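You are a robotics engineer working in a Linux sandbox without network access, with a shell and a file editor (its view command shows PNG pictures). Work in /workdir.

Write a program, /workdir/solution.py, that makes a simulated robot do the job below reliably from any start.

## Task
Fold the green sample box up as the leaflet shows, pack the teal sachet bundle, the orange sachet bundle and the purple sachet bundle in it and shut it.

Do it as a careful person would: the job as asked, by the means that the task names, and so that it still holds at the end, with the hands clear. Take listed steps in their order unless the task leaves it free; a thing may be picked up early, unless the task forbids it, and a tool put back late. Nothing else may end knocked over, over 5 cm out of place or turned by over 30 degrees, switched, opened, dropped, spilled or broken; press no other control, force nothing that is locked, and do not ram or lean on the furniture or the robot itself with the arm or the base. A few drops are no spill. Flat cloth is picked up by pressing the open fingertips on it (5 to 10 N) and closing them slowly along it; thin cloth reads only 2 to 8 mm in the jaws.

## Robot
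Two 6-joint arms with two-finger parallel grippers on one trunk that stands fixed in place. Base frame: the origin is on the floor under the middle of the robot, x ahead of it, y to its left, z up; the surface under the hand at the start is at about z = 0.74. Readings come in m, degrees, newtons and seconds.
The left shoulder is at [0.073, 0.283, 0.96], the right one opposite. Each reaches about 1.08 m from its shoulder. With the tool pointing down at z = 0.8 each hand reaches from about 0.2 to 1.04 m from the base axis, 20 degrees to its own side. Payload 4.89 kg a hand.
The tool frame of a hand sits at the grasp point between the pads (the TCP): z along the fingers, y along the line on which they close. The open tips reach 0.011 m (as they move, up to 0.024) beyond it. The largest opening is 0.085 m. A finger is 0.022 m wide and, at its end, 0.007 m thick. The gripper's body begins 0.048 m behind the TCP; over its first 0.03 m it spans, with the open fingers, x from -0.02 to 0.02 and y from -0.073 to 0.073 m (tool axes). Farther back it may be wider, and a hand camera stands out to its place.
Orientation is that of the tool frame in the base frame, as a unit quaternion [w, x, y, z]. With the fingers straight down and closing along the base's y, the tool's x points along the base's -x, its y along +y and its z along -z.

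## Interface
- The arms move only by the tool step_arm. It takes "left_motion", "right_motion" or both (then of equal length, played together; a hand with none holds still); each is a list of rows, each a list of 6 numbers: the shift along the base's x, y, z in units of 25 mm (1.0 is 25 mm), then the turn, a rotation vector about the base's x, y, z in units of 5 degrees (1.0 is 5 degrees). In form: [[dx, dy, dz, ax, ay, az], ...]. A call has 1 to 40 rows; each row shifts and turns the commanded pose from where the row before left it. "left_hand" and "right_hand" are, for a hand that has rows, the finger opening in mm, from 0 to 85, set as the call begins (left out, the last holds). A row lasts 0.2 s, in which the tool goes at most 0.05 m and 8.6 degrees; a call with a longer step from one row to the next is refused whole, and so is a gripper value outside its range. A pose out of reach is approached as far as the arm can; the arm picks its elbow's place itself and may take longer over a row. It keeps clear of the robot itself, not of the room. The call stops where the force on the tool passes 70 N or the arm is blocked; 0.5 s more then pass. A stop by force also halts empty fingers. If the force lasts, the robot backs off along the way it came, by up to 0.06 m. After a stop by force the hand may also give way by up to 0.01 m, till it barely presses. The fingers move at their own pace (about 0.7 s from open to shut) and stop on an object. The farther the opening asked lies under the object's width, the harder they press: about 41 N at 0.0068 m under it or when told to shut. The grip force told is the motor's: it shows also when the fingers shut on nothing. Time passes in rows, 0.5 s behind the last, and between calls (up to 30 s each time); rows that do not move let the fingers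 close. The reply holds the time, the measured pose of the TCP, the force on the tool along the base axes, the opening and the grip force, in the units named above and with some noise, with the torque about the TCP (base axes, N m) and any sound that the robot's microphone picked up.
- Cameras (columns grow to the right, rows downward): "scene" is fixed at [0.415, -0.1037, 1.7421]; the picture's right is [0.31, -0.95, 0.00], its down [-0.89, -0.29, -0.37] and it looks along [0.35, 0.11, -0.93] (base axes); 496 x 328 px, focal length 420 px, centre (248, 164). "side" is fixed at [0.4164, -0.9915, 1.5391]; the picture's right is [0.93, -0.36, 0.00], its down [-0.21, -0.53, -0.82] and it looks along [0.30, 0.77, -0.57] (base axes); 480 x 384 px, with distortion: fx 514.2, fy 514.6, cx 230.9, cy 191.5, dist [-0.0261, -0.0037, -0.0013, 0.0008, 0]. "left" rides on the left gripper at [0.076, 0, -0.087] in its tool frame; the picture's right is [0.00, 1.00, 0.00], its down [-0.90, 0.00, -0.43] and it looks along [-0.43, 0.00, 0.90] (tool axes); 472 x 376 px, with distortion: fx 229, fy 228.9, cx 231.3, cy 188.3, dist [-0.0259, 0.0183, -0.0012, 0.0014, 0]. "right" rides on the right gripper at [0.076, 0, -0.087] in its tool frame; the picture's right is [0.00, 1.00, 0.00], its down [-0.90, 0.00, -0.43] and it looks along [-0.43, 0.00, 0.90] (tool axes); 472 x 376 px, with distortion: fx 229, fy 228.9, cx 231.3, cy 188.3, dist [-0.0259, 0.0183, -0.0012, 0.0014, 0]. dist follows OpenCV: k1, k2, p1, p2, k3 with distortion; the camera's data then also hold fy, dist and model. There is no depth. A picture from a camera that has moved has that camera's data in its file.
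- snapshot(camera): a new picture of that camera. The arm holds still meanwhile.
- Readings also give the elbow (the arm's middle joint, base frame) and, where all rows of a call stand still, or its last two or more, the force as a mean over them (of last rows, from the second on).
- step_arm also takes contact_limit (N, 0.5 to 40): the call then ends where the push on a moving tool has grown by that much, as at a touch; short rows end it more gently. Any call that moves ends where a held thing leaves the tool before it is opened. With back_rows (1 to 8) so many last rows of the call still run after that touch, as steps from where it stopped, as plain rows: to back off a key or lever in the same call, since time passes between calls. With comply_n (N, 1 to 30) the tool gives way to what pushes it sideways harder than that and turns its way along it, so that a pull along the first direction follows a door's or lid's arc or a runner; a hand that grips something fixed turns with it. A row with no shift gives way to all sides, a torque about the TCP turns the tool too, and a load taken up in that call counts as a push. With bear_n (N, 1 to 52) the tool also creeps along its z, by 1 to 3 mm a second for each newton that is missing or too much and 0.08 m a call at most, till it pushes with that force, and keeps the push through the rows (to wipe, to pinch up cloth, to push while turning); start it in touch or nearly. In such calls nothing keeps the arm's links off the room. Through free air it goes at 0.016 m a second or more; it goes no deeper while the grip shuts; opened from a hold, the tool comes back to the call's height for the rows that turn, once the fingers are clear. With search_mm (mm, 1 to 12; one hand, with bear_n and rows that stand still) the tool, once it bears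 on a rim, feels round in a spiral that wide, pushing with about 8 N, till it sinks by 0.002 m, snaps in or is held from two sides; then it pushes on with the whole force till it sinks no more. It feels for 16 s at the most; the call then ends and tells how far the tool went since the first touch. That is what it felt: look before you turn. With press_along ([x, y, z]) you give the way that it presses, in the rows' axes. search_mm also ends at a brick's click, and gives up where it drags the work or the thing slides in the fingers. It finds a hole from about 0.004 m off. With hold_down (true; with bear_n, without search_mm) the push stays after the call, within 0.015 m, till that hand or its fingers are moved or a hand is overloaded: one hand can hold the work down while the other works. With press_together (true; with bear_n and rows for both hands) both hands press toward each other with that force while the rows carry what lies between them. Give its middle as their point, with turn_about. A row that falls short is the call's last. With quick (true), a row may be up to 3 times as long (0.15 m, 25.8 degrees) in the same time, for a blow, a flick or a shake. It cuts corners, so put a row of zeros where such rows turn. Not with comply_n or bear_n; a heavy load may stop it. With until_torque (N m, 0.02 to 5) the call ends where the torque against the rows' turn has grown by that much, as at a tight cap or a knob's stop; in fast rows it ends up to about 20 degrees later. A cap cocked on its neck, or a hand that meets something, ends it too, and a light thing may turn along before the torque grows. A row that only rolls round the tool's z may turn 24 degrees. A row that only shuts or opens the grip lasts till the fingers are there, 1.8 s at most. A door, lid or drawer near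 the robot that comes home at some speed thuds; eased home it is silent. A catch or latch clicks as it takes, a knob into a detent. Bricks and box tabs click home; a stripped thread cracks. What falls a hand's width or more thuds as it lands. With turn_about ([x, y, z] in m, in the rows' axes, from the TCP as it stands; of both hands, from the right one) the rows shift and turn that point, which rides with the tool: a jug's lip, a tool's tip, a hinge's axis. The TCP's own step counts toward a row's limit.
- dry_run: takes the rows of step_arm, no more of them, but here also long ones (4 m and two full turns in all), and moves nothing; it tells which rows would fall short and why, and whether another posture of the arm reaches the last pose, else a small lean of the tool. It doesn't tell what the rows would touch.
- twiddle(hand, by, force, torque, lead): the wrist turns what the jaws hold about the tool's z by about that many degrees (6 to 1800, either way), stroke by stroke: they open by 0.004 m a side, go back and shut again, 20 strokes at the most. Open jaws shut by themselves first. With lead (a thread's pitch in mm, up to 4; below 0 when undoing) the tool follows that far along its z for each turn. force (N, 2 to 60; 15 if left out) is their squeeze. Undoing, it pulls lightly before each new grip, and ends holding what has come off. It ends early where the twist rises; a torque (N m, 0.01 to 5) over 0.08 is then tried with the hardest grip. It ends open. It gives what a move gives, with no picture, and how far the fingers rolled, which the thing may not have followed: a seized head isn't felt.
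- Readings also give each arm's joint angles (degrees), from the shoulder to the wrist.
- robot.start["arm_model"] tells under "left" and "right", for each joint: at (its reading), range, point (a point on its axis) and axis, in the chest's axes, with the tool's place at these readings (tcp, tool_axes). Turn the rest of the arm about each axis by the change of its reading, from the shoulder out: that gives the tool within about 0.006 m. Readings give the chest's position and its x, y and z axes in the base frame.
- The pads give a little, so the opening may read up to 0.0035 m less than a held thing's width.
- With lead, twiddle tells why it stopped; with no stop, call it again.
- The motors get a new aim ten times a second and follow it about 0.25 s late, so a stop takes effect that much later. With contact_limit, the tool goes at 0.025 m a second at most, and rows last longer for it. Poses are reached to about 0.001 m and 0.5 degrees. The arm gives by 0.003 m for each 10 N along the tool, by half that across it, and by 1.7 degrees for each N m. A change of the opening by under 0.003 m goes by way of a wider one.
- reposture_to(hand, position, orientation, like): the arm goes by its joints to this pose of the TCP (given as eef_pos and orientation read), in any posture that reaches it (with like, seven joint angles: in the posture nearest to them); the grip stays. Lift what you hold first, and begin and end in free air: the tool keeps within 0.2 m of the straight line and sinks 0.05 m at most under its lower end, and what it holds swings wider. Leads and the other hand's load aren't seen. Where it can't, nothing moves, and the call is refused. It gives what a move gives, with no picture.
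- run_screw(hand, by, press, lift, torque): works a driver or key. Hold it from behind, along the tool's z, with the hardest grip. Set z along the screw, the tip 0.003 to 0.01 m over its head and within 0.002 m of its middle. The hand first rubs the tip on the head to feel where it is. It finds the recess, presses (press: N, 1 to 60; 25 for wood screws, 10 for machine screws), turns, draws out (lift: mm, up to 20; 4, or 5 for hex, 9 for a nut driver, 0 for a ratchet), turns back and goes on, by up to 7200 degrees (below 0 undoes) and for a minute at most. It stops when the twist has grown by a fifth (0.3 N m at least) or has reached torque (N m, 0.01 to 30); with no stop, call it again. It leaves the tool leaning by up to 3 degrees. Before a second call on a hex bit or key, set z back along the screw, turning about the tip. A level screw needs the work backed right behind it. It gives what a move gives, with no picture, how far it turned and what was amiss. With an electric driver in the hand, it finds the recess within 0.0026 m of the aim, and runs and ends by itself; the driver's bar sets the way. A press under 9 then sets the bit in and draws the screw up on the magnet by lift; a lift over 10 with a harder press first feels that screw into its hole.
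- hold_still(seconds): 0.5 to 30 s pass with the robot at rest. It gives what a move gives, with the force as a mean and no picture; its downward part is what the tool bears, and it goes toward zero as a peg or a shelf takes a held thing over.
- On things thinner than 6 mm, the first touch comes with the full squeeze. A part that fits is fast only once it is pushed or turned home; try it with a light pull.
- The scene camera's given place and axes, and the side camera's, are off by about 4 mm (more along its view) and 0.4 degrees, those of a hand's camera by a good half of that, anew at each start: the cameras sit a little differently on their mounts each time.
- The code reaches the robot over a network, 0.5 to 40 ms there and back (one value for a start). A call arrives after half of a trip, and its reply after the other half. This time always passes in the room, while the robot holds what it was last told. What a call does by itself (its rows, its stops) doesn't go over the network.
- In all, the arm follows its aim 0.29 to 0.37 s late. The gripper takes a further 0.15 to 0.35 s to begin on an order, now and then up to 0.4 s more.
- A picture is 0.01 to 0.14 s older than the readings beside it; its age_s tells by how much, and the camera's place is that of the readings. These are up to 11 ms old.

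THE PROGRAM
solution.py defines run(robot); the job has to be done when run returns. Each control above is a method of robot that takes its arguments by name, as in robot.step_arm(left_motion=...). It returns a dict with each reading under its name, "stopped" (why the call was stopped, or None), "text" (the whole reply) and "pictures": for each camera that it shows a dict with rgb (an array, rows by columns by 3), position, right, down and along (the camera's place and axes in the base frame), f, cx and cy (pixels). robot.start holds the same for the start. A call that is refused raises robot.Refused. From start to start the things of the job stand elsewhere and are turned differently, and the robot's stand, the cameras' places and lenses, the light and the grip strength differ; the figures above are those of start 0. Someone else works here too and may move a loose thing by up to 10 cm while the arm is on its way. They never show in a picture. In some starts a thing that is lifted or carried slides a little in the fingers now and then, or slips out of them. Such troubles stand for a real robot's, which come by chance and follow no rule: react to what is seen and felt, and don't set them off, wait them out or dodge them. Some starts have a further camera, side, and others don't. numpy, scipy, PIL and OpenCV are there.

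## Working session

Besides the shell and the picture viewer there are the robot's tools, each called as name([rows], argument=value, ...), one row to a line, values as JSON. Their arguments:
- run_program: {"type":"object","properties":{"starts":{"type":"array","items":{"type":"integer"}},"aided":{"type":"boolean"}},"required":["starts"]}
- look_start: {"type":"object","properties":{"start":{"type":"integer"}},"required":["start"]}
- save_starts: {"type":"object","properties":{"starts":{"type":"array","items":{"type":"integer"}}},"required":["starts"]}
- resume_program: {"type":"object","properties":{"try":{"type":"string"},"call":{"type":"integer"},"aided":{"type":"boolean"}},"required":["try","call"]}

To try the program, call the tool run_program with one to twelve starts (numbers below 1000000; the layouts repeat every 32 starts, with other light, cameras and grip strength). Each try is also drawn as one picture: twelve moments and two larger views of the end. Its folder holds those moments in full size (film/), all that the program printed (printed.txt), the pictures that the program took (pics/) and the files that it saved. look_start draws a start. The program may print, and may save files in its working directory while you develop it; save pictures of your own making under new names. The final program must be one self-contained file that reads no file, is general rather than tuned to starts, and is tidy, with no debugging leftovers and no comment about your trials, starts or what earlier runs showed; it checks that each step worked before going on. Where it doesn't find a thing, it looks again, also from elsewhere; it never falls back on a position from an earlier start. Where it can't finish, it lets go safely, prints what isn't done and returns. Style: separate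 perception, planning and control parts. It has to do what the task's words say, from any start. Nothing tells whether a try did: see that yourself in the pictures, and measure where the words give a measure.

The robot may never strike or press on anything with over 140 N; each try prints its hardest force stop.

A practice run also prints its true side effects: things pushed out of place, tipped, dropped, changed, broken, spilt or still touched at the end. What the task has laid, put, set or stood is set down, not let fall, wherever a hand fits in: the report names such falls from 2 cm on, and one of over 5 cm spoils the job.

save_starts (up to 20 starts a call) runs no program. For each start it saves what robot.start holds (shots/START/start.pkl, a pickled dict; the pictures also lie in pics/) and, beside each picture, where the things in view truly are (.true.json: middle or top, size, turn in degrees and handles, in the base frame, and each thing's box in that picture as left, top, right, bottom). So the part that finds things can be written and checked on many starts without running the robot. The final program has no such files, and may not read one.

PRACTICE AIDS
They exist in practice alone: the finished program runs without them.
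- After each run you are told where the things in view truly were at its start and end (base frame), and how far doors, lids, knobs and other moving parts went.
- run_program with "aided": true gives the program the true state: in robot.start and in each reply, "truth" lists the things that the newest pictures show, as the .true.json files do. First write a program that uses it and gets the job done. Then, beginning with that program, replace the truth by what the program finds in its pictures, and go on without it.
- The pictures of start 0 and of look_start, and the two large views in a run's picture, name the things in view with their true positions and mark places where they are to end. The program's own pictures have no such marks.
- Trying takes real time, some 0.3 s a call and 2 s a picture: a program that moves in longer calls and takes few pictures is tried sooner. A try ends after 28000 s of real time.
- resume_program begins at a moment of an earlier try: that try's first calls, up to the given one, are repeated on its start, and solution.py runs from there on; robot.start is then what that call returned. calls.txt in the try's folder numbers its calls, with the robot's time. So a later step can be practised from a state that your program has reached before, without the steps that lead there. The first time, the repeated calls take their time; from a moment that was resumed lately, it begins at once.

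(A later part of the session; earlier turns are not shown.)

```bash
cd /workdir; cat src/a_geometry.py src/b_perception.py
```

```text
"""Fold the green sample box, pack the three sachet bundles in it and shut it.

Lengths are in millimetres and angles in degrees; only Hands and Picture see the robot's own units.
The box frame has its origin on the table under the middle of the box's floor, X along the long
side, Y toward the lid and Z up.
"""
import re
from contextlib import suppress
from dataclasses import dataclass, field
from itertools import product

import cv2
import numpy as np
from scipy.optimize import least_squares
from scipy.spatial import cKDTree
from scipy.spatial.transform import Rotation

# ======================================================================================
# Geometry
# ======================================================================================

X_AXIS, Y_AXIS, Z_AXIS = np.eye(3)
SIDE = {"left": -1, "right": 1}          # sign of X on that side of the box
OTHER = {"left": "right", "right": "left"}


def turn(axis, degrees):
    return cv2.Rodrigues(np.asarray(axis, float) * np.radians(degrees))[0]


def sin(degrees):
    return np.sin(np.radians(degrees))


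def cos(degrees):
    return np.cos(np.radians(degrees))


def wrap(degrees, period=360.0):
    return (degrees + period / 2) % period - period / 2


def steps(first, last, size):
    """Evenly spaced values from first to last, at most size apart."""
    return np.linspace(first, last, int(np.ceil(abs(last - first) / size)) + 1)


class Pose:
    """A rigid placement: position p and rotation matrix R."""

    def __init__(self, p=(0, 0, 0), R=np.eye(3)):
        self.p, self.R = np.array(p, float), np.array(R, float)

    def __matmul__(self, other):
        return Pose(self.p + self.R @ other.p, self.R @ other.R)

    def __call__(self, points):
        return np.asarray(points, float) @ self.R.T + self.p

    def inverse(self):
        return Pose(-self.R.T @ self.p, self.R.T)

    def shifted(self, x=0.0, y=0.0, z=0.0):
        return Pose(self.p + (x, y, z), self.R)

    def along(self, distance):
        """Moved along its own z: for a tool, the way that the fingers point."""
        return Pose(self.p + self.R[:, 2] * distance, self.R)

    @property
    def yaw(self):
        return np.degrees(np.arctan2(self.R[1, 0], self.R[0, 0]))


def lying(x, y, z, yaw):
    return Pose((x, y, z), turn(Z_AXIS, yaw))


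def raised(points, z):
    return np.c_[points, np.full(len(points), z)]


def about(point, axis, degrees):
    """The motion that turns things about a line."""
    R = turn(axis, degrees)
    return Pose(np.asarray(point, float) - R @ point, R)


# ======================================================================================
# The things of the job
# ======================================================================================

TABLE_Z = 740.0
CARD = 3.0                                # thickness; the creases lie at half of it
HALF_WIDTH, HALF_DEPTH, WALL = 108.3, 51.5, 55.0
EAR_X, WING_X, LID_LENGTH = 105.0, 97.0, 99.6
COLOURS = ("teal", "orange", "purple")
BUNDLE = np.array([69.0, 52.0, 22.0])
CAMERA_PLACE = np.array([76.0, 0.0, -87.0])   # of a hand camera, in the tool frame


@dataclass
class Panel:
    parent: str
    pivot: tuple                          # a point of its crease on the flat blank
    axis: tuple                           # folding up is positive about it
    outline: list                         # convex

    def rim(self, spacing):
        """Points along the outline on the flat blank, and the outward direction at each."""
        corners, points, outward = np.array(self.outline, float), [], []
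        for first, last in zip(corners, np.roll(corners, -1, axis=0)):
            length = np.linalg.norm(last - first)
            count = max(1, round(length / spacing))
            normal = (last - first)[::-1] * (1, -1) / length
            points += [first + (last - first) * (k + 0.5) / count for k in range(count)]
            outward += [normal * np.sign(normal @ (first - corners.mean(axis=0)))] * count
        return np.array(points), np.array(outward)


def rectangle(x0, x1, y0, y1):
    return [(x0, y0), (x1, y0), (x1, y1), (x0, y1)]


def blank_panels():
    """The panels of the blank, each after its parent."""
    top = HALF_DEPTH + WALL
    panels = {
        "floor": Panel("", (0, 0), (1, 0), rectangle(-HALF_WIDTH, HALF_WIDTH, -HALF_DEPTH, HALF_DEPTH)),
        "front": Panel("floor", (0, -HALF_DEPTH), (-1, 0), rectangle(-EAR_X, EAR_X, -top, -HALF_DEPTH)),
        "back": Panel("floor", (0, HALF_DEPTH), (1, 0), rectangle(-EAR_X, EAR_X, HALF_DEPTH, top)),
        "lid": Panel("back", (0, top), (1, 0), rectangle(-WING_X, WING_X, top, top + LID_LENGTH)),
        "flap": Panel("lid", (0, top + LID_LENGTH), (1, 0),
                      [(-93, 206.1), (93, 206.1), (93, 236), (87, 250), (73, 256), (-73, 256), (-87, 250), (-93, 236)]),
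    }
    for side, s in SIDE.items():
        def add(name, parent, x, outline):
            panels[f"{side} {name}"] = Panel(parent, (s * x, 0), (0, -s), [(s * u, v) for u, v in outline])

        for wall, t in (("front", -1), ("back", 1)):
            add(f"{wall} ear", wall, EAR_X, [(105, t * 55), (152.5, t * 55), (152.5, t * 89.3), (127, t * 104), (105, t * 104)])
        add("outer", "floor", HALF_WIDTH, rectangle(HALF_WIDTH, 163.4, -52.5, 52.5))
        add("top", f"{side} outer", 163.4, rectangle(163.4, 170, -48.5, 48.5))
        add("inner", f"{side} top", 170, [(170, -48.5), (224, -46), (224, 46), (170, 48.5)])
        add("wing", "lid", WING_X, [(97, 109), (112, 114), (125, 126), (135, 139), (144, 152), (144, 185), (97, 200)])
    return panels


PANELS = blank_panels()
CREASES = [name for name in PANELS if name != "floor"]


def side_creases(side):
    return [f"{side} {part}" for part in ("outer", "top", "inner")]


@dataclass
class Box:
    """Where the box is and how far each crease is folded."""
    pose: Pose
    angles: dict = field(default_factory=lambda: dict.fromkeys(CREASES, 0.0))

    def placements(self):
        """For each panel, the motion from its place on the flat blank to where it is now."""
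        placed = {"floor": self.pose}
        for name in CREASES:
            panel = PANELS[name]
            placed[name] = placed[panel.parent] @ about((*panel.pivot, CARD / 2), (*panel.axis, 0), self.angles[name])
        return placed

    def with_angles(self, angles):
        return Box(self.pose, {**self.angles, **angles})


class Unfinished(Exception):
    """The job cannot be carried on; the text tells why."""


class Mishap(Exception):
    """A step went otherwise than planned and has to be looked at."""
# ======================================================================================
# Perception
# ======================================================================================

HUES = {"green": (120, 172), "teal": (172, 202), "orange": (5, 42), "purple": (232, 290)}
CAMERAS = ("scene", "left", "right")
CELL = 4.0                                # of the maps of the table
MAP_X, MAP_Y = np.arange(420, 1300, CELL), np.arange(-680, 680, CELL)
MAP_POINTS = np.stack([*np.meshgrid(MAP_X, MAP_Y, indexing="ij"), np.full((len(MAP_X), len(MAP_Y)), TABLE_Z)], axis=-1)
RIMS = {name: panel.rim(5.0) for name, panel in PANELS.items()}


def cell_of(points):
    """Column and row of points in the maps of the table."""
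    return (np.asarray(points)[..., 1::-1] - (MAP_Y[0], MAP_X[0])) / CELL


def sample(image, pixels):
    """The image's values at (column, row) pairs, which form a 2D array; zero outside it."""
    return cv2.remap(image.astype(np.float32), pixels.astype(np.float32), None, cv2.INTER_LINEAR)


def disc(radius):
    return cv2.getStructuringElement(cv2.MORPH_ELLIPSE, (2 * radius + 1,) * 2)


def grown(mask, radius):
    return cv2.dilate(mask.astype(np.uint8), disc(radius)) > 0


def shrunk(mask, radius):
    return ~grown(~mask, radius)


def filled(polygons, shape):
    mask = np.zeros(shape[:2], np.uint8)
    for polygon in polygons:
        cv2.fillConvexPoly(mask, np.round(np.clip(polygon, -5000, 5000) * 8).astype(np.int32), 1, shift=3)
    return mask > 0


def faces(box, eye):
    """For each panel its placement and the height on the flat blank of the face that is turned to the eye."""
    return {name: (placed, CARD * (placed.inverse()(eye)[2] > CARD / 2)) for name, placed in box.placements().items()}


def face_corners(box, eye):
    return [placed(raised(PANELS[name].outline, z)) for name, (placed, z) in faces(box, eye).items()]


class Picture:
    """A camera picture without distortion, with colours that are scaled to make the table white."""

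    def __init__(self, name, data, mount):
        self.name = name
        self.K = np.array([[data["f"], 0, data["cx"]], [0, data.get("fy", data["f"]), data["cy"]], [0, 0, 1]])
        axes = Rotation.from_matrix(np.c_[data["right"], data["down"], data["along"]]).as_matrix()
        self.camera = Pose(np.array(data["position"]) * 1000, axes) @ mount
        rgb = cv2.undistort(np.asarray(data["rgb"], np.float32), self.K, np.array(data.get("dist", [0.0] * 5), float))
        self.rgb = rgb / self._table_colour(rgb)
        self.hue, self.saturation, self.value = cv2.split(cv2.cvtColor(self.rgb, cv2.COLOR_RGB2HSV))
        self.green = self.coloured("green")
        blocking = [shrunk((self.value < 0.24) & ~self.green, 3)] + [shrunk(self.coloured(colour), 2) for colour in COLOURS]
        self.hidden = grown(np.any(blocking, axis=0), 7) & ~self.green

    def _table_colour(self, rgb):
        seen = self.from_above(rgb)[(MAP_X > 680) & (MAP_X < 1000)].reshape(-1, 3)
        plain = seen[(seen.min(axis=1) > 70) & (seen.min(axis=1) > 0.62 * seen.max(axis=1))]
        return np.median(plain if len(plain) > 50 else rgb.reshape(-1, 3), axis=0).astype(np.float32) + 1

    def coloured(self, colour):
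        low, high = HUES[colour]
        return (self.hue > low) & (self.hue < high) & (self.saturation > 0.3) & (self.saturation * self.value > 0.06)

    def bare_table(self):
        return (self.saturation < 0.13) & (self.rgb[..., 2] < 1.1 * self.rgb[..., 0]) & (self.value > 0.5)

    def project(self, points, mount=Pose()):
        seen = (self.camera @ mount).inverse()(points) @ self.K.T
        return seen[..., :2] / np.maximum(seen[..., 2:], 1.0)

    def locate(self, pixels, z):
        """The points at a height that are seen at these pixels."""
        rays = raised(pixels, 1.0) @ np.linalg.inv(self.K).T @ self.camera.R.T
        return self.camera.p + rays * (z - self.camera.p[2]) / np.minimum(rays[:, 2:], -1e-3)

    def from_above(self, image, height=0.0):
        return sample(image, self.project(MAP_POINTS + (0, 0, height)))

    def evidence(self):
        """Positive where the box is seen, negative where something else is, zero where the view is blocked."""
        return np.where(self.hidden, 0.0, np.where(self.green, 1.0, -1.0))

    def silhouette(self, box):
        return filled([self.project(corners) for corners in face_corners(box, self.camera.p)], self.rgb.shape)

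    def contour_matches(self, box, reach):
        """Pairs points on the outline of a supposed box with the nearby places where the green ends.

        Returns their panels, their places on the flat blank, the pixels found and the outline's normals.
        """
        panels, flat, pixels, normals = [], [], [], []
        for name, (placed, z) in faces(box, self.camera.p).items():
            points, outward = RIMS[name]
            at, out, on = (self.project(placed(raised(points + shift, z))) for shift in (0, outward, outward[:, ::-1] * (1, -1)))
            normal = (on - at)[:, ::-1] * (1, -1)
            normal *= np.sign(np.sum(normal * (out - at), axis=1, keepdims=True)) / (np.linalg.norm(normal, axis=1, keepdims=True) + 1e-9)
            panels += [name] * len(points)
            flat.append(raised(points, z))
            pixels.append(at)
            normals.append(normal)
        panels, flat, pixels, normals = np.array(panels), np.vstack(flat), np.vstack(pixels), np.vstack(normals)

        def across(image, offsets):
            return sample(image, pixels[:, None] + np.asarray(offsets)[..., None] * normals[:, None])

        drawn = across(self.silhouette(box), [-2, 2, 4, reach + 2]) > 0.5
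        offsets = np.arange(-reach, reach + 0.1, 0.5)
        greenness = self.rgb[..., 1] - self.rgb[..., 0]
        fall = across(greenness, offsets - 1) - across(greenness, offsets + 1)
        fall *= (across(self.green, offsets - 2) > 0.5) & (across(~self.green & ~self.hidden, offsets + 2.5) > 0.5)
        found = offsets[np.argmax(fall * (1 - 0.4 * np.abs(offsets) / reach), axis=1)][:, None]
        fine = found + np.arange(-2, 2.1, 0.5)
        slope = np.maximum(across(greenness, fine - 0.5) - across(greenness, fine + 0.5), 0) ** 2 + 1e-9
        found = np.sum(slope * fine, axis=1) / np.sum(slope, axis=1)
        good = drawn[:, 0] & ~drawn[:, 1:].any(axis=1) & (fall.max(axis=1) > 0.06)
        return panels[good], flat[good], (pixels + found[:, None] * normals)[good], normals[good]


def search_box(pictures, box, yaws):
    """The box, with its creases as they are, at the place and at that of the yaws which the pictures bear out best."""
    views = [(picture.camera.p, picture.from_above(picture.evidence())) for picture in pictures]
    half, best = 90, (-np.inf, None)
    for yaw in yaws:
        turned = Box(lying(*box.pose.p, yaw), box.angles)
        score = 0
        for eye, evidence in views:
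            shadows = [eye + (corners - eye) * (eye[2] - TABLE_Z) / (eye[2] - corners[:, 2:]) for corners in face_corners(turned, eye)]
            stamp = filled([cell_of(shadow) - cell_of(box.pose.p) + half for shadow in shadows], (2 * half + 1,) * 2)
            score = score + cv2.filter2D(evidence, -1, stamp.astype(np.float32), borderType=cv2.BORDER_CONSTANT)
        if score.max() > best[0]:
            best = score.max(), lying(*MAP_POINTS[np.unravel_index(score.argmax(), score.shape)], yaw)
    return Box(best[1], box.angles)


def fit_box(pictures, box, creases=(), cameras=(), reaches=(12, 7, 4, 3)):
    """Adjusts the box's place, some of its creases and the mounts of some cameras till its outline fits the pictures.

    Returns the box and, by camera, the correction of its mount.
    """
    spread = np.array([100.0, 100.0, 30.0] + [3.0] * len(creases) + [1.0, 1.0, 1.0, 0.12, 0.12, 0.12] * len(cameras))

    def changed(change):
        bends, shifts = change[3:3 + len(creases)], change[3 + len(creases):].reshape(-1, 6)
        moved = Box(lying(*(box.pose.p + (*change[:2], 0)), box.pose.yaw + change[2]), box.angles)
        return (moved.with_angles({name: box.angles[name] + bend for name, bend in zip(creases, bends)}),
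                {name: Pose(shift[:3], turn(shift[3:], 1)) for name, shift in zip(cameras, shifts)})

    def misses(change, matches):
        supposed, mounts = changed(change)
        placed, parts = supposed.placements(), [change / spread]
        for picture, (panels, flat, pixels, normals) in zip(pictures, matches):
            points = np.empty_like(flat)
            for name in set(panels):
                points[panels == name] = placed[name](flat[panels == name])
            miss = np.sum((picture.project(points, mounts.get(picture.name, Pose())) - pixels) * normals, axis=1)
            parts.append(miss / (1 + (miss / tolerance) ** 2) ** 0.4)
        return np.concatenate(parts)

    change = np.zeros(len(spread))
    for reach in reaches:
        tolerance = reach / 4
        matches = [picture.contour_matches(changed(change)[0], reach) for picture in pictures]
        change = least_squares(misses, change, args=(matches,), max_nfev=8, diff_step=None, x_scale="jac").x
    return changed(change)


def agreement(pictures, box):
    """Pixels in which the pictures bear a supposed box out, less those in which they speak against it."""
    return sum(picture.evidence()[picture.silhouette(box)].sum() for picture in pictures)


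class Table:
    """The table's near edge, and how far each place on it is from its other edges and from fixed things."""

    def __init__(self, pictures, box, bundles):
        rises = [np.diff(picture.from_above(picture.value), axis=0) *
                 (picture.from_above(grown(picture.green | picture.hidden, 4))[1:] == 0) *
                 (picture.from_above(np.ones_like(picture.value))[:-1] == 1) for picture in pictures]
        rise = np.clip(rises, -0.15, 0.15)[..., np.abs(MAP_Y) < 450].sum(axis=(0, 2))
        self.edge = MAP_X[np.argmax(rise[MAP_X[1:] < 850])] + CELL / 2

        votes = sum(picture.from_above(np.where(picture.hidden, 0, np.where(picture.bare_table(), 1.0, -0.6)))
                    for picture in pictures)
        loose = filled([cell_of(corners) for corners in face_corners(box, box.pose.p)], votes.shape)
        for pose in bundles.values():
            loose |= np.linalg.norm(MAP_POINTS - pose.p, axis=-1) < 70
        free = (votes > 0) | grown(loose, 2) | (MAP_POINTS[..., 0] < self.edge + 20)
        free = grown(shrunk(grown(free, 2), 12), 10)
        _, regions = cv2.connectedComponents(free.astype(np.uint8))
        self.room = cv2.distanceTransform((regions == regions[0, 0]).astype(np.uint8), cv2.DIST_L2, 5) * CELL

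    def clearance(self, points):
        column, row = np.moveaxis(np.round(cell_of(points)).astype(int), -1, 0)
        return self.room[np.clip(row, 0, len(MAP_X) - 1), np.clip(column, 0, len(MAP_Y) - 1)]


def spot_bundle(pictures, colour):
    """Roughly where the pictures show a patch of a bundle's size and colour on the table or the box, or None."""
    patch, ring = disc(7).astype(np.float32), (disc(24) - np.pad(disc(17), 7)).astype(np.float32)
    scores = []
    for picture in pictures:
        def share(mask, kernel):
            return cv2.filter2D(picture.from_above(mask, BUNDLE[2]), -1, kernel / kernel.sum(), borderType=cv2.BORDER_CONSTANT)

        coloured = picture.coloured(colour)
        scores.append(np.maximum(share(coloured, patch) - 4 * share(coloured, ring), 0) *
                      share(picture.bare_table() | picture.green, ring) ** 2)
    best = np.unravel_index(np.sum(scores, axis=0).argmax(), scores[0].shape)
    return MAP_POINTS[best] if max(score[best] for score in scores) > 0.1 else None


def fit_bundle(picture, colour, near, floor=0.0):
    """The pose of a bundle that lies flat near a point, and how well the picture fits that, from 0 to 1."""
    span = np.arange(-100.0, 101.0)
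    points = np.stack([*np.meshgrid(span, span, indexing="ij"), np.zeros((len(span),) * 2)], axis=-1)
    top = points + (*near[:2], TABLE_Z + floor + BUNDLE[2])
    chroma = sample(picture.coloured(colour) * picture.saturation * picture.value, picture.project(top))

    def best_of(yaws):
        results = []
        for yaw in yaws:
            along, across = np.abs(np.moveaxis(points[45:-45, 45:-45] @ turn(Z_AXIS, yaw), -1, 0)[:2])
            printed = np.clip(np.min([BUNDLE[0] / 2 - 1.5 - along, BUNDLE[1] / 2 - 1.5 - across, along - 7], axis=0), 0, 1)
            score = cv2.matchTemplate(chroma, printed.astype(np.float32), cv2.TM_CCORR) / np.linalg.norm(printed)
            row, column = np.unravel_index(score.argmax(), score.shape)
            seen = np.linalg.norm(chroma[row:row + len(printed), column:column + len(printed)])
            results.append((score.max(), score.max() / (seen + 1e-6), lying(*top[row + 55, column + 55, :2], TABLE_Z + floor, yaw)))
        return max(results, key=lambda result: result[0])

    rough = best_of(range(0, 180, 6))[2].yaw
    _, quality, pose = best_of(rough + np.arange(-4, 5))
    return pose, quality


def overlap(pictures, box):
    """How alike the green in the pictures and a supposed box are, from 0 to 1."""
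    common = either = 0
    for picture in pictures:
        drawn = picture.silhouette(box)
        common += np.sum(drawn & picture.green)
        either += np.sum(drawn & ~picture.hidden | grown(drawn, 15) & picture.green)
    return common / max(either, 1)


def has_moved(picture, box, table):
    """Whether a picture shows green over the table where a supposed box is not."""
    stray = picture.from_above(picture.green & ~grown(picture.silhouette(box), 4)) > 0.5
    return np.sum(shrunk(stray, 1) & (table.room > 10)) * CELL ** 2 > 800


class Eyes:
    """Takes pictures and keeps the corrections of the hand cameras' mounts."""

    def __init__(self, robot):
        self.robot = robot
        self.mounts = {}

    def shoot(self, *cameras):
        return [Picture(name, self.robot.snapshot(camera=name)["pictures"][name], self.mounts.get(name, Pose()))
                for name in cameras]

    def calibrate(self, pictures, blank):
        """Corrects the mounts, and the pictures, from several views of the flat blank; returns the blank."""
        blank, self.mounts = fit_box(pictures, blank, cameras=CAMERAS, reaches=(7, 4, 3))
        for picture in pictures:
            picture.camera = picture.camera @ self.mounts[picture.name]
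        return blank


def find_blank(pictures):
    """The flat blank, wherever it lies, or None."""
    blank = fit_box(pictures, search_box(pictures, Box(lying(800, 0, TABLE_Z, 0)), range(0, 360, 6)))[0]
    return blank if overlap(pictures, blank) > 0.7 else None


def likely_angles(name):
    return range(-50 if "ear" in name or name == "flap" else 0, 91 if name == "lid" else 121, 10)


def find_box(pictures, expected, bent, doubtful):
    """The box as the pictures show it, or None. Bent creases are measured; doubtful ones may be at any angle."""
    def merit(supposed):
        return agreement(pictures, supposed)

    box = fit_box(pictures, expected, bent)[0]
    if overlap(pictures, box) < 0.85:
        found = search_box(pictures, expected, expected.pose.yaw + np.arange(-48, 49, 6))
        box = max(box, fit_box(pictures, found, bent)[0], key=merit)
    for name in 2 * list(doubtful):
        names = [name] + [child for child in doubtful if name == "lid" == PANELS[child].parent]
        other = max((box.with_angles(dict(zip(names, angles))) for angles in product(*map(likely_angles, names))), key=merit)
        if merit(other) > merit(box) + 100:
            box = fit_box(pictures, other, bent)[0]
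    return box if overlap(pictures, box) > 0.6 else None
```

```bash
cd /workdir; cat src/c_control.py src/d_planning.py
```

```text
# ======================================================================================
# Control
# ======================================================================================

ROW_UNITS = np.array([25, 25, 25, 5, 5, 5])


def leg(first, last):
    """The shift and the rotation vector that lead from one pose to another."""
    return np.r_[last.p - first.p, Rotation.from_matrix(last.R @ first.R.T).as_rotvec(degrees=True)]


def pairwise(items):
    return zip(items, items[1:])


class Hands:
    """Leads the two tools along paths, which are lists of poses of the TCP in the base frame."""

    def __init__(self, robot):
        self.robot = robot
        self.reply = robot.start
        self.aim = {hand: self.pose(hand) for hand in SIDE}
        self.clicks = 0
        self.fell_short = False

    def pose(self, hand):
        w, x, y, z = self.reply[f"{hand}_orientation"]
        return Pose(np.array(self.reply[f"{hand}_eef_pos"]) * 1000, Rotation.from_quat([x, y, z, w]).as_matrix())

    def opening(self, hand):
        return self.reply[f"{hand}_opening"] * 1000

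    def holds(self, hand):
        return self.opening(hand) > 0.7 and self.reply[f"{hand}_grasp_force"] > 15

    def force(self, hand):
        return np.array(self.reply.get(f"{hand}_mean force", self.reply[f"{hand}_force"]))

    def _call(self, rows, grips, **options):
        arguments = {f"{hand}_motion": np.asarray(motion, float).tolist() for hand, motion in rows.items()}
        arguments.update({f"{hand}_hand": float(width) for hand, width in grips.items()})
        self.reply = self.robot.step_arm(**arguments, **options)
        self.clicks += "click" in str(self.reply.get("heard"))
        for hand in rows:
            if self.reply["stopped"] or np.linalg.norm(self.force(hand)) < 2.5:
                self.aim[hand] = self.pose(hand)
        stopped = self.reply["stopped"]
        if "out of reach" in self.reply["text"] or stopped and not re.search("as much as was asked|left the tool", stopped):
            self.aim.update({hand: self.pose(hand) for hand in rows})
            self.fell_short = not stopped
            raise Mishap(stopped or "an arm fell short of its pose")
        return stopped

    def follow(self, paths, speed=40.0, swing=8.0, grips=None, carrying=False, **options):
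        """Runs paths of equal length together, by at most speed mm and swing degrees a row.

        Returns why the robot stopped on the way, or None. The robot also stops when something
        leaves the fingers, which matters only while a hand is carrying.
        """
        marks = self._spread({hand: self.aim[hand] for hand in paths}, paths, speed, swing)
        self.spare = min(getattr(self, "spare", 999), *(spare_reach(hand, mark[hand]) for mark in marks for hand in paths))  # dev
        if any(spare_reach(hand, mark[hand]) < 0 for mark in marks for hand in paths):
            self.fell_short = True
            raise Mishap("a pose is out of reach")
        while marks:
            batch, marks = marks[:40], marks[40:]
            rows = {hand: [leg(a, b) / ROW_UNITS for a, b in pairwise([self.aim[hand]] + [mark[hand] for mark in batch])]
                    for hand in paths}
            self.aim.update(batch[-1])
            stopped = self._call(rows, grips or {}, **options)
            if stopped and (carrying or "left the tool" not in stopped):
                return stopped
            if stopped:
                marks = batch[int(re.search(r"row (\d+)", stopped)[1]) - 1:] + marks
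            if marks:
                marks = self._spread({hand: self.aim[hand] for hand in paths},
                                     {hand: [mark[hand] for mark in marks] for hand in paths}, speed, swing)
        return None

    @staticmethod
    def _spread(last, paths, speed, swing):
        """The poses of the hands at the end of each row."""
        marks = []
        for poses in zip(*paths.values()):
            legs = {hand: leg(last[hand], pose) for hand, pose in zip(paths, poses)}
            longest = max(max(np.linalg.norm(way[:3]) / speed, np.linalg.norm(way[3:]) / swing) for way in legs.values())
            for part in np.linspace(0, 1, max(1, int(np.ceil(longest - 0.02))) + 1)[1:]:
                marks.append({hand: Pose(last[hand].p + part * way[:3], turn(way[3:], part) @ last[hand].R)
                              for hand, way in legs.items()})
            last = marks[-1]
        return marks

    def move(self, hand, *path, grip=None, **how):
        return self.follow({hand: list(path)}, grips=None if grip is None else {hand: grip}, **how)

    def travel(self, paths, **how):
        """Like follow, through free air: a wrist that has far to turn takes the way that its stops allow."""
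        for hand, path in paths.items():
            first, last = self.aim[hand], path[0]
            if abs(wrist_roll(hand, first) - wrist_roll(hand, last)) > 135:
                self.move(hand, Pose((first.p + last.p) / 2, turn(Z_AXIS, -90) @ facing()), swing=8.5)
        return self.follow(paths, speed=48, swing=8.5, **how)

    def grip(self, hand, width, rows=4):
        self._call({hand: np.zeros((rows, 6))}, {hand: width})

    def touch_down(self, hand, pose, beyond=8.0, limit=3.0, **how):
        """Lowers the tool to a pose and a little beyond, till it meets something; returns how far over the pose it is."""
        self.move(hand, pose.shifted(z=-beyond), speed=3.0, contact_limit=limit, **how)
        return self.pose(hand).p[2] - pose.p[2]

    def press_to(self, hand, pose):
        """Presses the tool down to the height of a pose, making up for the way in which the arm gives."""
        for _ in range(2):
            self.move(hand, self.aim[hand].shifted(z=np.clip(pose.p[2] - self.pose(hand).p[2], -6, 0)), speed=3)

    def hold_down(self, hand, force, grip=None, rows=8):
        """Keeps the tool pushing straight down till that hand is moved again."""
        self._call({hand: np.zeros((rows, 6))}, {} if grip is None else {hand: grip},
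                   bear_n=force, hold_down=True, press_along=[0, 0, -1])
        self.aim[hand] = self.pose(hand)

    def wait(self, seconds):
        self.reply = self.robot.hold_still(seconds=seconds)
# ======================================================================================
# Planning: tool poses in the box frame
# ======================================================================================

RIDGE = PANELS["flap"].pivot[1]           # Y of the flap's crease on the flat blank
RIDGE_GRIP = 31.0                         # the opening that bends the flap enough to pass behind the front wall


def arm_plane(hand, pose):
    """From the shoulder to the wrist, and the heading of the arm, when its tool has this pose in the base frame."""
    s = SIDE[hand]
    wrist = pose.p - 242 * pose.R[:, 2] - (60, -420 * s, 960)
    return wrist, np.degrees(np.arctan2(wrist[1], wrist[0]) - s * np.arcsin(134 / np.hypot(*wrist[:2])))


def spare_reach(hand, pose):
    """How much further the arm could stretch."""
    wrist, heading = arm_plane(hand, pose)
    across = np.array([-sin(heading), cos(heading), 0])
    offset = np.cross(pose.R[:, 2], across)
    return 815 - np.linalg.norm(wrist - 134 * SIDE[hand] * across - 100 * offset / np.linalg.norm(offset))


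def wrist_roll(hand, pose):
    """About the angle of the arm's last joint, for a tool that points down."""
    return wrap(arm_plane(hand, pose)[1] - pose.yaw + 180)


def tip_length(opening):
    """How far the fingertips reach beyond the TCP."""
    return np.interp(opening, [0, 20, 40, 60, 85], [24, 24, 22.4, 19, 10.9])


def facing(spin=0.0, lean_x=0.0, lean_y=0.0):
    """A tool that points down and leans toward X and Y. Unspun, it closes along X with its camera toward -Y."""
    up = np.array([np.tan(np.radians(lean_x)), np.tan(np.radians(lean_y)), 1.0])
    lean = Rotation.align_vectors([up], [Z_AXIS])[0].as_matrix()
    return lean @ turn(Z_AXIS, spin) @ np.array([[0, -1, 0], [-1, 0, 0], [0, 0, -1]])


def tips(x, y, z, R, opening=0.0):
    """The tool pose that has the middle between the fingertips at a point."""
    return Pose((x, y, z), R).along(-tip_length(opening))


def pushing(point, normal, R, opening=0.0):
    """The tool pose at which a fingertip touches a surface at a point; normal looks at the finger."""
    toward = -R.T @ normal
    corner = np.array([11 * np.tanh(4 * toward[0]), (opening / 2 + 5) * np.tanh(8 * toward[1]), tip_length(opening) - 4])
    return Pose(np.asarray(point) - R @ corner + 4 * np.linalg.norm(toward[1:]) * np.asarray(normal), R)


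def panel_push(name, point, angles, R, opening=0.0):
    """The tool pose that pushes on the outside of a panel, at a point of the flat blank, with creases at these angles."""
    box = Box(Pose())
    box.angles.update(angles)
    placed = box.placements()[name]
    return pushing(placed((*point, 0)), -placed.R[:, 2], R, opening)


def behind_lid(hand, first, last):
    """Tool poses with which a finger behind the lid turns it and the back wall from one angle to another."""
    s = SIDE[hand]
    return [tips(*about((0, HALF_DEPTH, CARD / 2), X_AXIS, angle)((64 * s, 224, -27)), facing(0, 59 * s)) for angle in steps(first, last, 5)]


def on_back(angle, reach):
    """The tool pose that bears on the overturned back wall or lid, at a distance from the wall's crease."""
    return panel_push("back", (20, HALF_DEPTH + reach), {"back": angle}, facing(0, np.interp(reach, [55, 175], [8, 45]), 8))


def flap_pinch(hand, back, lid, flap):
    """The tool pose that has the tuck flap between its pads, coming from beyond its corner."""
    s = SIDE[hand]
    box = Box(Pose())
    box.angles.update(back=back, lid=lid, flap=flap)
    ahead, across = np.array([-s * sin(30), -cos(30), 0]), np.array([s * cos(30), -sin(30), 0])
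    return box.placements()["flap"] @ tips(48 * s, 226, CARD / 2, np.c_[across, np.cross(ahead, across), ahead])


def lid_frame(tilt):
    """The placement of the lid when it leans forward from the upright by tilt."""
    return Box(Pose()).with_angles({"back": 90, "lid": tilt}).placements()["lid"]


def over_ridge(tilt, depth):
    """The tool that has the crease between lid and flap so deep between its fingers."""
    lean = np.interp(tilt, [-12, 29, 66], [-8, 0, -37])
    return tips(*lid_frame(tilt)((10, RIDGE, CARD / 2)), facing(90, 0, lean), RIDGE_GRIP).along(depth)


def astride_ridge(tilt, lean):
    """The tool with its rear fingertip on the lid. The more it leans forward, the farther the other one bends the flap."""
    R = facing(90, 0, lean)
    return tips(*(lid_frame(tilt)((10, RIDGE - 32, 0)) + RIDGE_GRIP / 2 * R[:, 1]), R, RIDGE_GRIP)


def front_pinch(hand, angle, x, height=24.0, lean=0.0):
    """The tool pose that has the front wall between its pads."""
    upright = tips(x, -HALF_DEPTH, height, facing(90 * SIDE[hand], lean * SIDE[hand]))
    return about((0, -HALF_DEPTH, CARD / 2), X_AXIS, 90 - angle) @ upright


def side_push(hand, reach, outer, top=0.0):
    """The tool pose that pushes on a side wall, at a distance from the middle of the flat blank."""
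    s, creases = SIDE[hand], side_creases(hand)
    R = facing(-90 * s, s * np.interp(top, [30, 90], [50, 35]), -8)
    return panel_push(creases[2], (reach * s, -5), dict(zip(creases, (outer, top, top / 5))), R)


def straddle(s, x, z, lean, opening):
    """The open tool over a side wall, with the inner edge of its outer fingertip at (x, z)."""
    return tips(s * (x - opening / 2 * cos(lean)), 0, z + opening / 2 * sin(lean), facing(0, s * lean), opening)


VIEWS = {                                 # the right camera's place, and its tool's spin and leans
    "overview": ((170, -260, 340), (0, 22, -28)),
    "oblique": ((250, -160, 340), (50, 24, -14)),
    "lookout": ((235, -35, 340), (90, 14, 0)),
    "wide": ((400, -230, 380), (-15, 0, -22)),
}


def viewpoint(hand, view):
    """The tool pose for one of the views; those of the left hand are mirror images."""
    s = SIDE[hand]
    (x, y, z), (spin, lean_x, lean_y) = VIEWS[view]
    R = facing(s * spin, s * lean_x, lean_y)
    return Pose((s * x, y, z) - R @ CAMERA_PLACE, R)


# ======================================================================================
# Planning: sliding the blank and moving the bundles, in the base frame
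# ======================================================================================

BUNDLE_ROOM = 60.0                        # from a bundle's middle to whatever moves past it
HOVER = 70.0                              # of a hand over its grasp, when it looks


def folding_edge(table):
    """The place of the blank at which its front wall juts out over the table's edge."""
    return lying(table.edge + 67, -35, TABLE_Z, -90)


def work_place(table):
    """The place of the box at which both hands reach all round it."""
    return lying(min(table.edge + 78, 738), -35, TABLE_Z, -90)


def is_near(pose, goal, x, y, yaw):
    return bool(np.all(np.abs(leg(pose, goal)[[0, 1, 5]]) < (x, y, yaw)))


@dataclass
class Pocket:
    """An inner corner of the blank's outline into which the shut fingers fit."""
    point: tuple
    outward: tuple
    spin: float

    def tool(self, gap=0.0, z=0.0):
        return tips(*(np.array(self.point) + gap * np.array(self.outward)), z, facing(self.spin))


def cages(sense):
    """Pairs of pockets in which two fingers have the blank caught and can turn it this way (+1 or -1)."""
    def by_ear(s, t):
        return Pocket((159.5 * s, 63.5 * t), (s, t), 0)

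    def by_wing(s):
        return Pocket((127.5 * s, 111), (1.3 * s, 0.45), 90)

    s = -sense
    return [(by_ear(s, 1), by_ear(-s, -1)), (by_wing(s), by_ear(-s, -1)), (by_wing(s), by_wing(-s)),
            (Pocket((-104.5 * s, 211), (-s, 1), 0), by_ear(s, -1))]


BLANK_MIDDLE = np.array([0.0, 45.0, 0.0])
BLANK_RIM = raised(np.vstack([panel.rim(12.0)[0] for panel in PANELS.values()]), 0)
HAND_ROOM = raised([(s * x, y) for s in (-1, 1) for x, y in ((285, -10), (285, 45), (230, 70), (170, 90))]
                   + [(x, 224) for x in (150, 200, 250)], 0)


def blank_route(start, goal, turning_point, swing):
    """Places of the blank: to a turning point, round by swing and on to the goal; straight if there is no such point."""
    first, last = np.r_[start(BLANK_MIDDLE)[:2], start.yaw], np.r_[goal(BLANK_MIDDLE)[:2], start.yaw + swing]
    corners = [first, last] if turning_point is None else [first, np.r_[turning_point, first[2]], np.r_[turning_point, last[2]], last]
    route = [start]
    for a, b in pairwise(corners):
        for part in steps(0, 1, 12 / max(np.linalg.norm((b - a) * (1, 1, 4)), 1))[1:]:
            x, y, yaw = a + part * (b - a)
            route.append(lying(x, y, TABLE_Z, yaw) @ Pose(-BLANK_MIDDLE))
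    return route


@dataclass
class Stroke:
    """A part of a route through which the blank is led with the fingers in one pair of pockets."""
    places: list
    pockets: dict                         # by hand
    overhang: float                       # how far a finger gets beyond the table's edge


def longest_stroke(route, table, margin):
    """The stroke that gets farthest along a route, with some margin of reach."""
    strokes, ahead = [], route[min(len(route) - 1, 12)]
    turned = np.cumsum([0] + [wrap(b.yaw - a.yaw) for a, b in pairwise(route)])
    for sense, cage in [(sense, cage) for sense in (1, -1) for cage in cages(sense)]:
        pockets = dict(zip(SIDE, sorted(cage, key=lambda pocket: -route[0]((*pocket.point, 0))[1])))
        for hand, pocket in pockets.items():
            pocket.spin = min(pocket.spin, pocket.spin - 180, key=lambda spin: abs(wrist_roll(hand, ahead @ Pose(R=facing(spin)))))
        stroke, fingers = Stroke([], pockets, 0.0), {hand: pocket.tool() for hand, pocket in pockets.items()}
        for place in route[:np.sum(sense * turned > -0.5)]:
            tools = {hand: place @ finger for hand, finger in fingers.items()}
            overhang = table.edge - min(tool.p[0] for tool in tools.values())
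            if overhang > 115 - margin or tools["left"].p[1] - tools["right"].p[1] < 160 + 2 * margin or any(
                    spare_reach(hand, tool.shifted(z=40)) < 10 + margin or abs(wrist_roll(hand, tool)) > 163 - margin / 2
                    for hand, tool in tools.items()):
                break
            stroke.places.append(place)
            stroke.overhang = max(stroke.overhang, overhang)
        strokes.append(stroke)
    return max(strokes, key=lambda stroke: len(stroke.places) - stroke.overhang / 30)


def swept(route):
    """A tree of the points that the blank passes on a route and that the hands need at its end."""
    return cKDTree(np.vstack([place(BLANK_RIM) for place in route] + [route[-1](HAND_ROOM)]))


def in_the_way(bundles, points):
    return [colour for colour, pose in bundles.items() if points.query(pose.p)[0] < BUNDLE_ROOM]


def plan_slide(start, table, bundles):
    """The best route of the blank to the table's edge, and its first stroke."""
    goal = folding_edge(table)
    swing = wrap(goal.yaw - start.yaw)
    swings = [swing, swing - 360 * np.sign(swing)] if abs(swing) > 130 else [swing]
    points = [None, start(BLANK_MIDDLE)[:2]] + list(product(table.edge + np.arange(70, 171, 25), (-130, -60, 0, 60, 130)))
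    room = min(14, table.clearance(start(BLANK_RIM)).min() - 1)
    support = min(table.edge + 60, start(BLANK_MIDDLE)[0] - 1)
    options = []
    for swing, point in product(swings, points):
        route = blank_route(start, goal, point, swing)
        if all(table.clearance(place(BLANK_RIM)).min() >= room and place(BLANK_MIDDLE)[0] >= support for place in route):
            options.append((len(route) + 30 * len(in_the_way(bundles, swept(route))), route))
    best = np.inf, None, None
    for cost, route in sorted(options, key=lambda option: option[0]):
        strokes, rest = [], route
        while len(rest) > 1 and len(strokes) < 4 and cost < best[0]:
            strokes.append(longest_stroke(rest, table, margin=12 if strokes else 0))
            cost += 30 + strokes[-1].overhang / 2
            rest = rest[max(len(strokes[-1].places) - 1, 0):]
        if len(rest) == 1 and cost < best[0]:
            best = cost, route, strokes[0]
    if best[1] is None:
        raise Unfinished("the blank cannot be slid to the table's edge")
    return best[1:]


@dataclass
class Grasp:
    hand: str
    seat: Pose                            # under the bundle's middle, turned so that the jaws close along its X
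    tool: Pose                            # in the frame of the seat
    width: float
    opening: float


def hand_balls(opening):
    """Rows of middle and radius of balls that cover a hand, in its tool frame."""
    jaws = [(0, s * y, z, r) for s in (-1, 1) for y, z, r in ((opening / 2 + 3, 10, 7), (opening / 2 + 9, -20, 10), (50, -62, 22))]
    return np.array(jaws + [(0, 0, -90, 45), (0, 0, -160, 50), (84, 0, -87, 24), (-38, 0, -110, 18)])


def standing_card(box):
    """A tree of points on those parts of the box that stand up from the table."""
    points = []
    for name, placed in box.placements().items():
        rim = raised(PANELS[name].rim(8.0)[0], CARD / 2)
        points += [placed(rim + part * (rim.mean(axis=0) - rim)) for part in (0, 0.25, 0.5, 0.75)]
    points = np.vstack(points)
    return cKDTree(points[points[:, 2] > TABLE_Z + 10])


def plan_grasp(bundle, others, box, for_packing):
    """The best way to take a bundle with the fingertips at half its height, or None."""
    card, grasps = standing_card(box), []
    spins, leans = ((90, 270), (14, 24)) if for_packing else ((0, 90, 180, 270), (8, 20, 32, 42, 45))
    for hand, spin, lean, play in product(SIDE, spins, leans, (20, 10)):
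        width, short = BUNDLE[1 if spin % 180 else 0], 12 * (lean > 42)
        grasp = Grasp(hand, bundle @ lying(0, 0, 0, spin), tips(0, -short, 9 + 11 * sin(lean), facing(0, 0, -lean), width),
                      width, min(width + play, 85))
        tool, balls = grasp.seat @ grasp.tool, hand_balls(grasp.opening)
        fingers = tool([(x, s * (grasp.opening / 2 + thick), 20) for x in (-11, 0, 11) for s in (-1, 1) for thick in (0, 9)])
        gaps = [np.max(np.abs(other.inverse()(fingers)[:, :2]) - BUNDLE[:2] / 2, axis=1).min() for other in others]
        gap = min(*gaps, *(card.query(tool(balls[:, :3]))[0] - balls[:, 3]), 8)
        spare, roll = spare_reach(hand, tool.shifted(z=HOVER)), abs(wrist_roll(hand, tool))
        if gap > 0 and spare > 12 and roll < 150:
            grasps.append((3 * gap + 0.4 * min(spare, 50) + play - lean / 2 - roll / 8 - 3 * width - SIDE[hand] * bundle.p[1] / 20, grasp))
    return max(grasps, key=lambda grasp: grasp[0])[1] if grasps else None


def plan_parking(grasp, others, box, table, keep_off):
    """The nearest seat, clear of a tree of points, from which a bundle can later be taken for packing."""
    spots = MAP_POINTS[::5, ::5].reshape(-1, 3)
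    spots = spots[(spots[:, 0] > table.edge + 60) & (table.clearance(spots) > 60) & (keep_off.query(spots)[0] > BUNDLE_ROOM + 16)]
    lengthwise = lying(0, 0, 0, 90 * (grasp.width == BUNDLE[1]))
    for spot in sorted(spots, key=lambda spot: np.linalg.norm(spot - grasp.seat.p)):
        seat = Pose(spot, grasp.seat.R)
        if (all(np.linalg.norm(spot - other.p) > 115 for other in others)
                and spare_reach(grasp.hand, (seat @ grasp.tool).shifted(z=HOVER)) > 20
                and abs(wrist_roll(grasp.hand, seat @ grasp.tool)) < 160
                and plan_grasp(seat.shifted(x=20) @ lengthwise, others, box, for_packing=True)):
            return seat
    raise Unfinished("there is no free place for a bundle")


def way_round(stand, point, z):
    """Places by which a bundle or a hand gets from beside the box to a point without meeting the lid."""
    x, y, _ = stand.inverse()(point)
    beside = np.sign(x) * np.clip(abs(x), 200 if y < 0 else 270, 270)
    return [stand((beside, -15, z))] + ([stand((beside, y, z))] if y > 20 and abs(x) < 270 else [])
```

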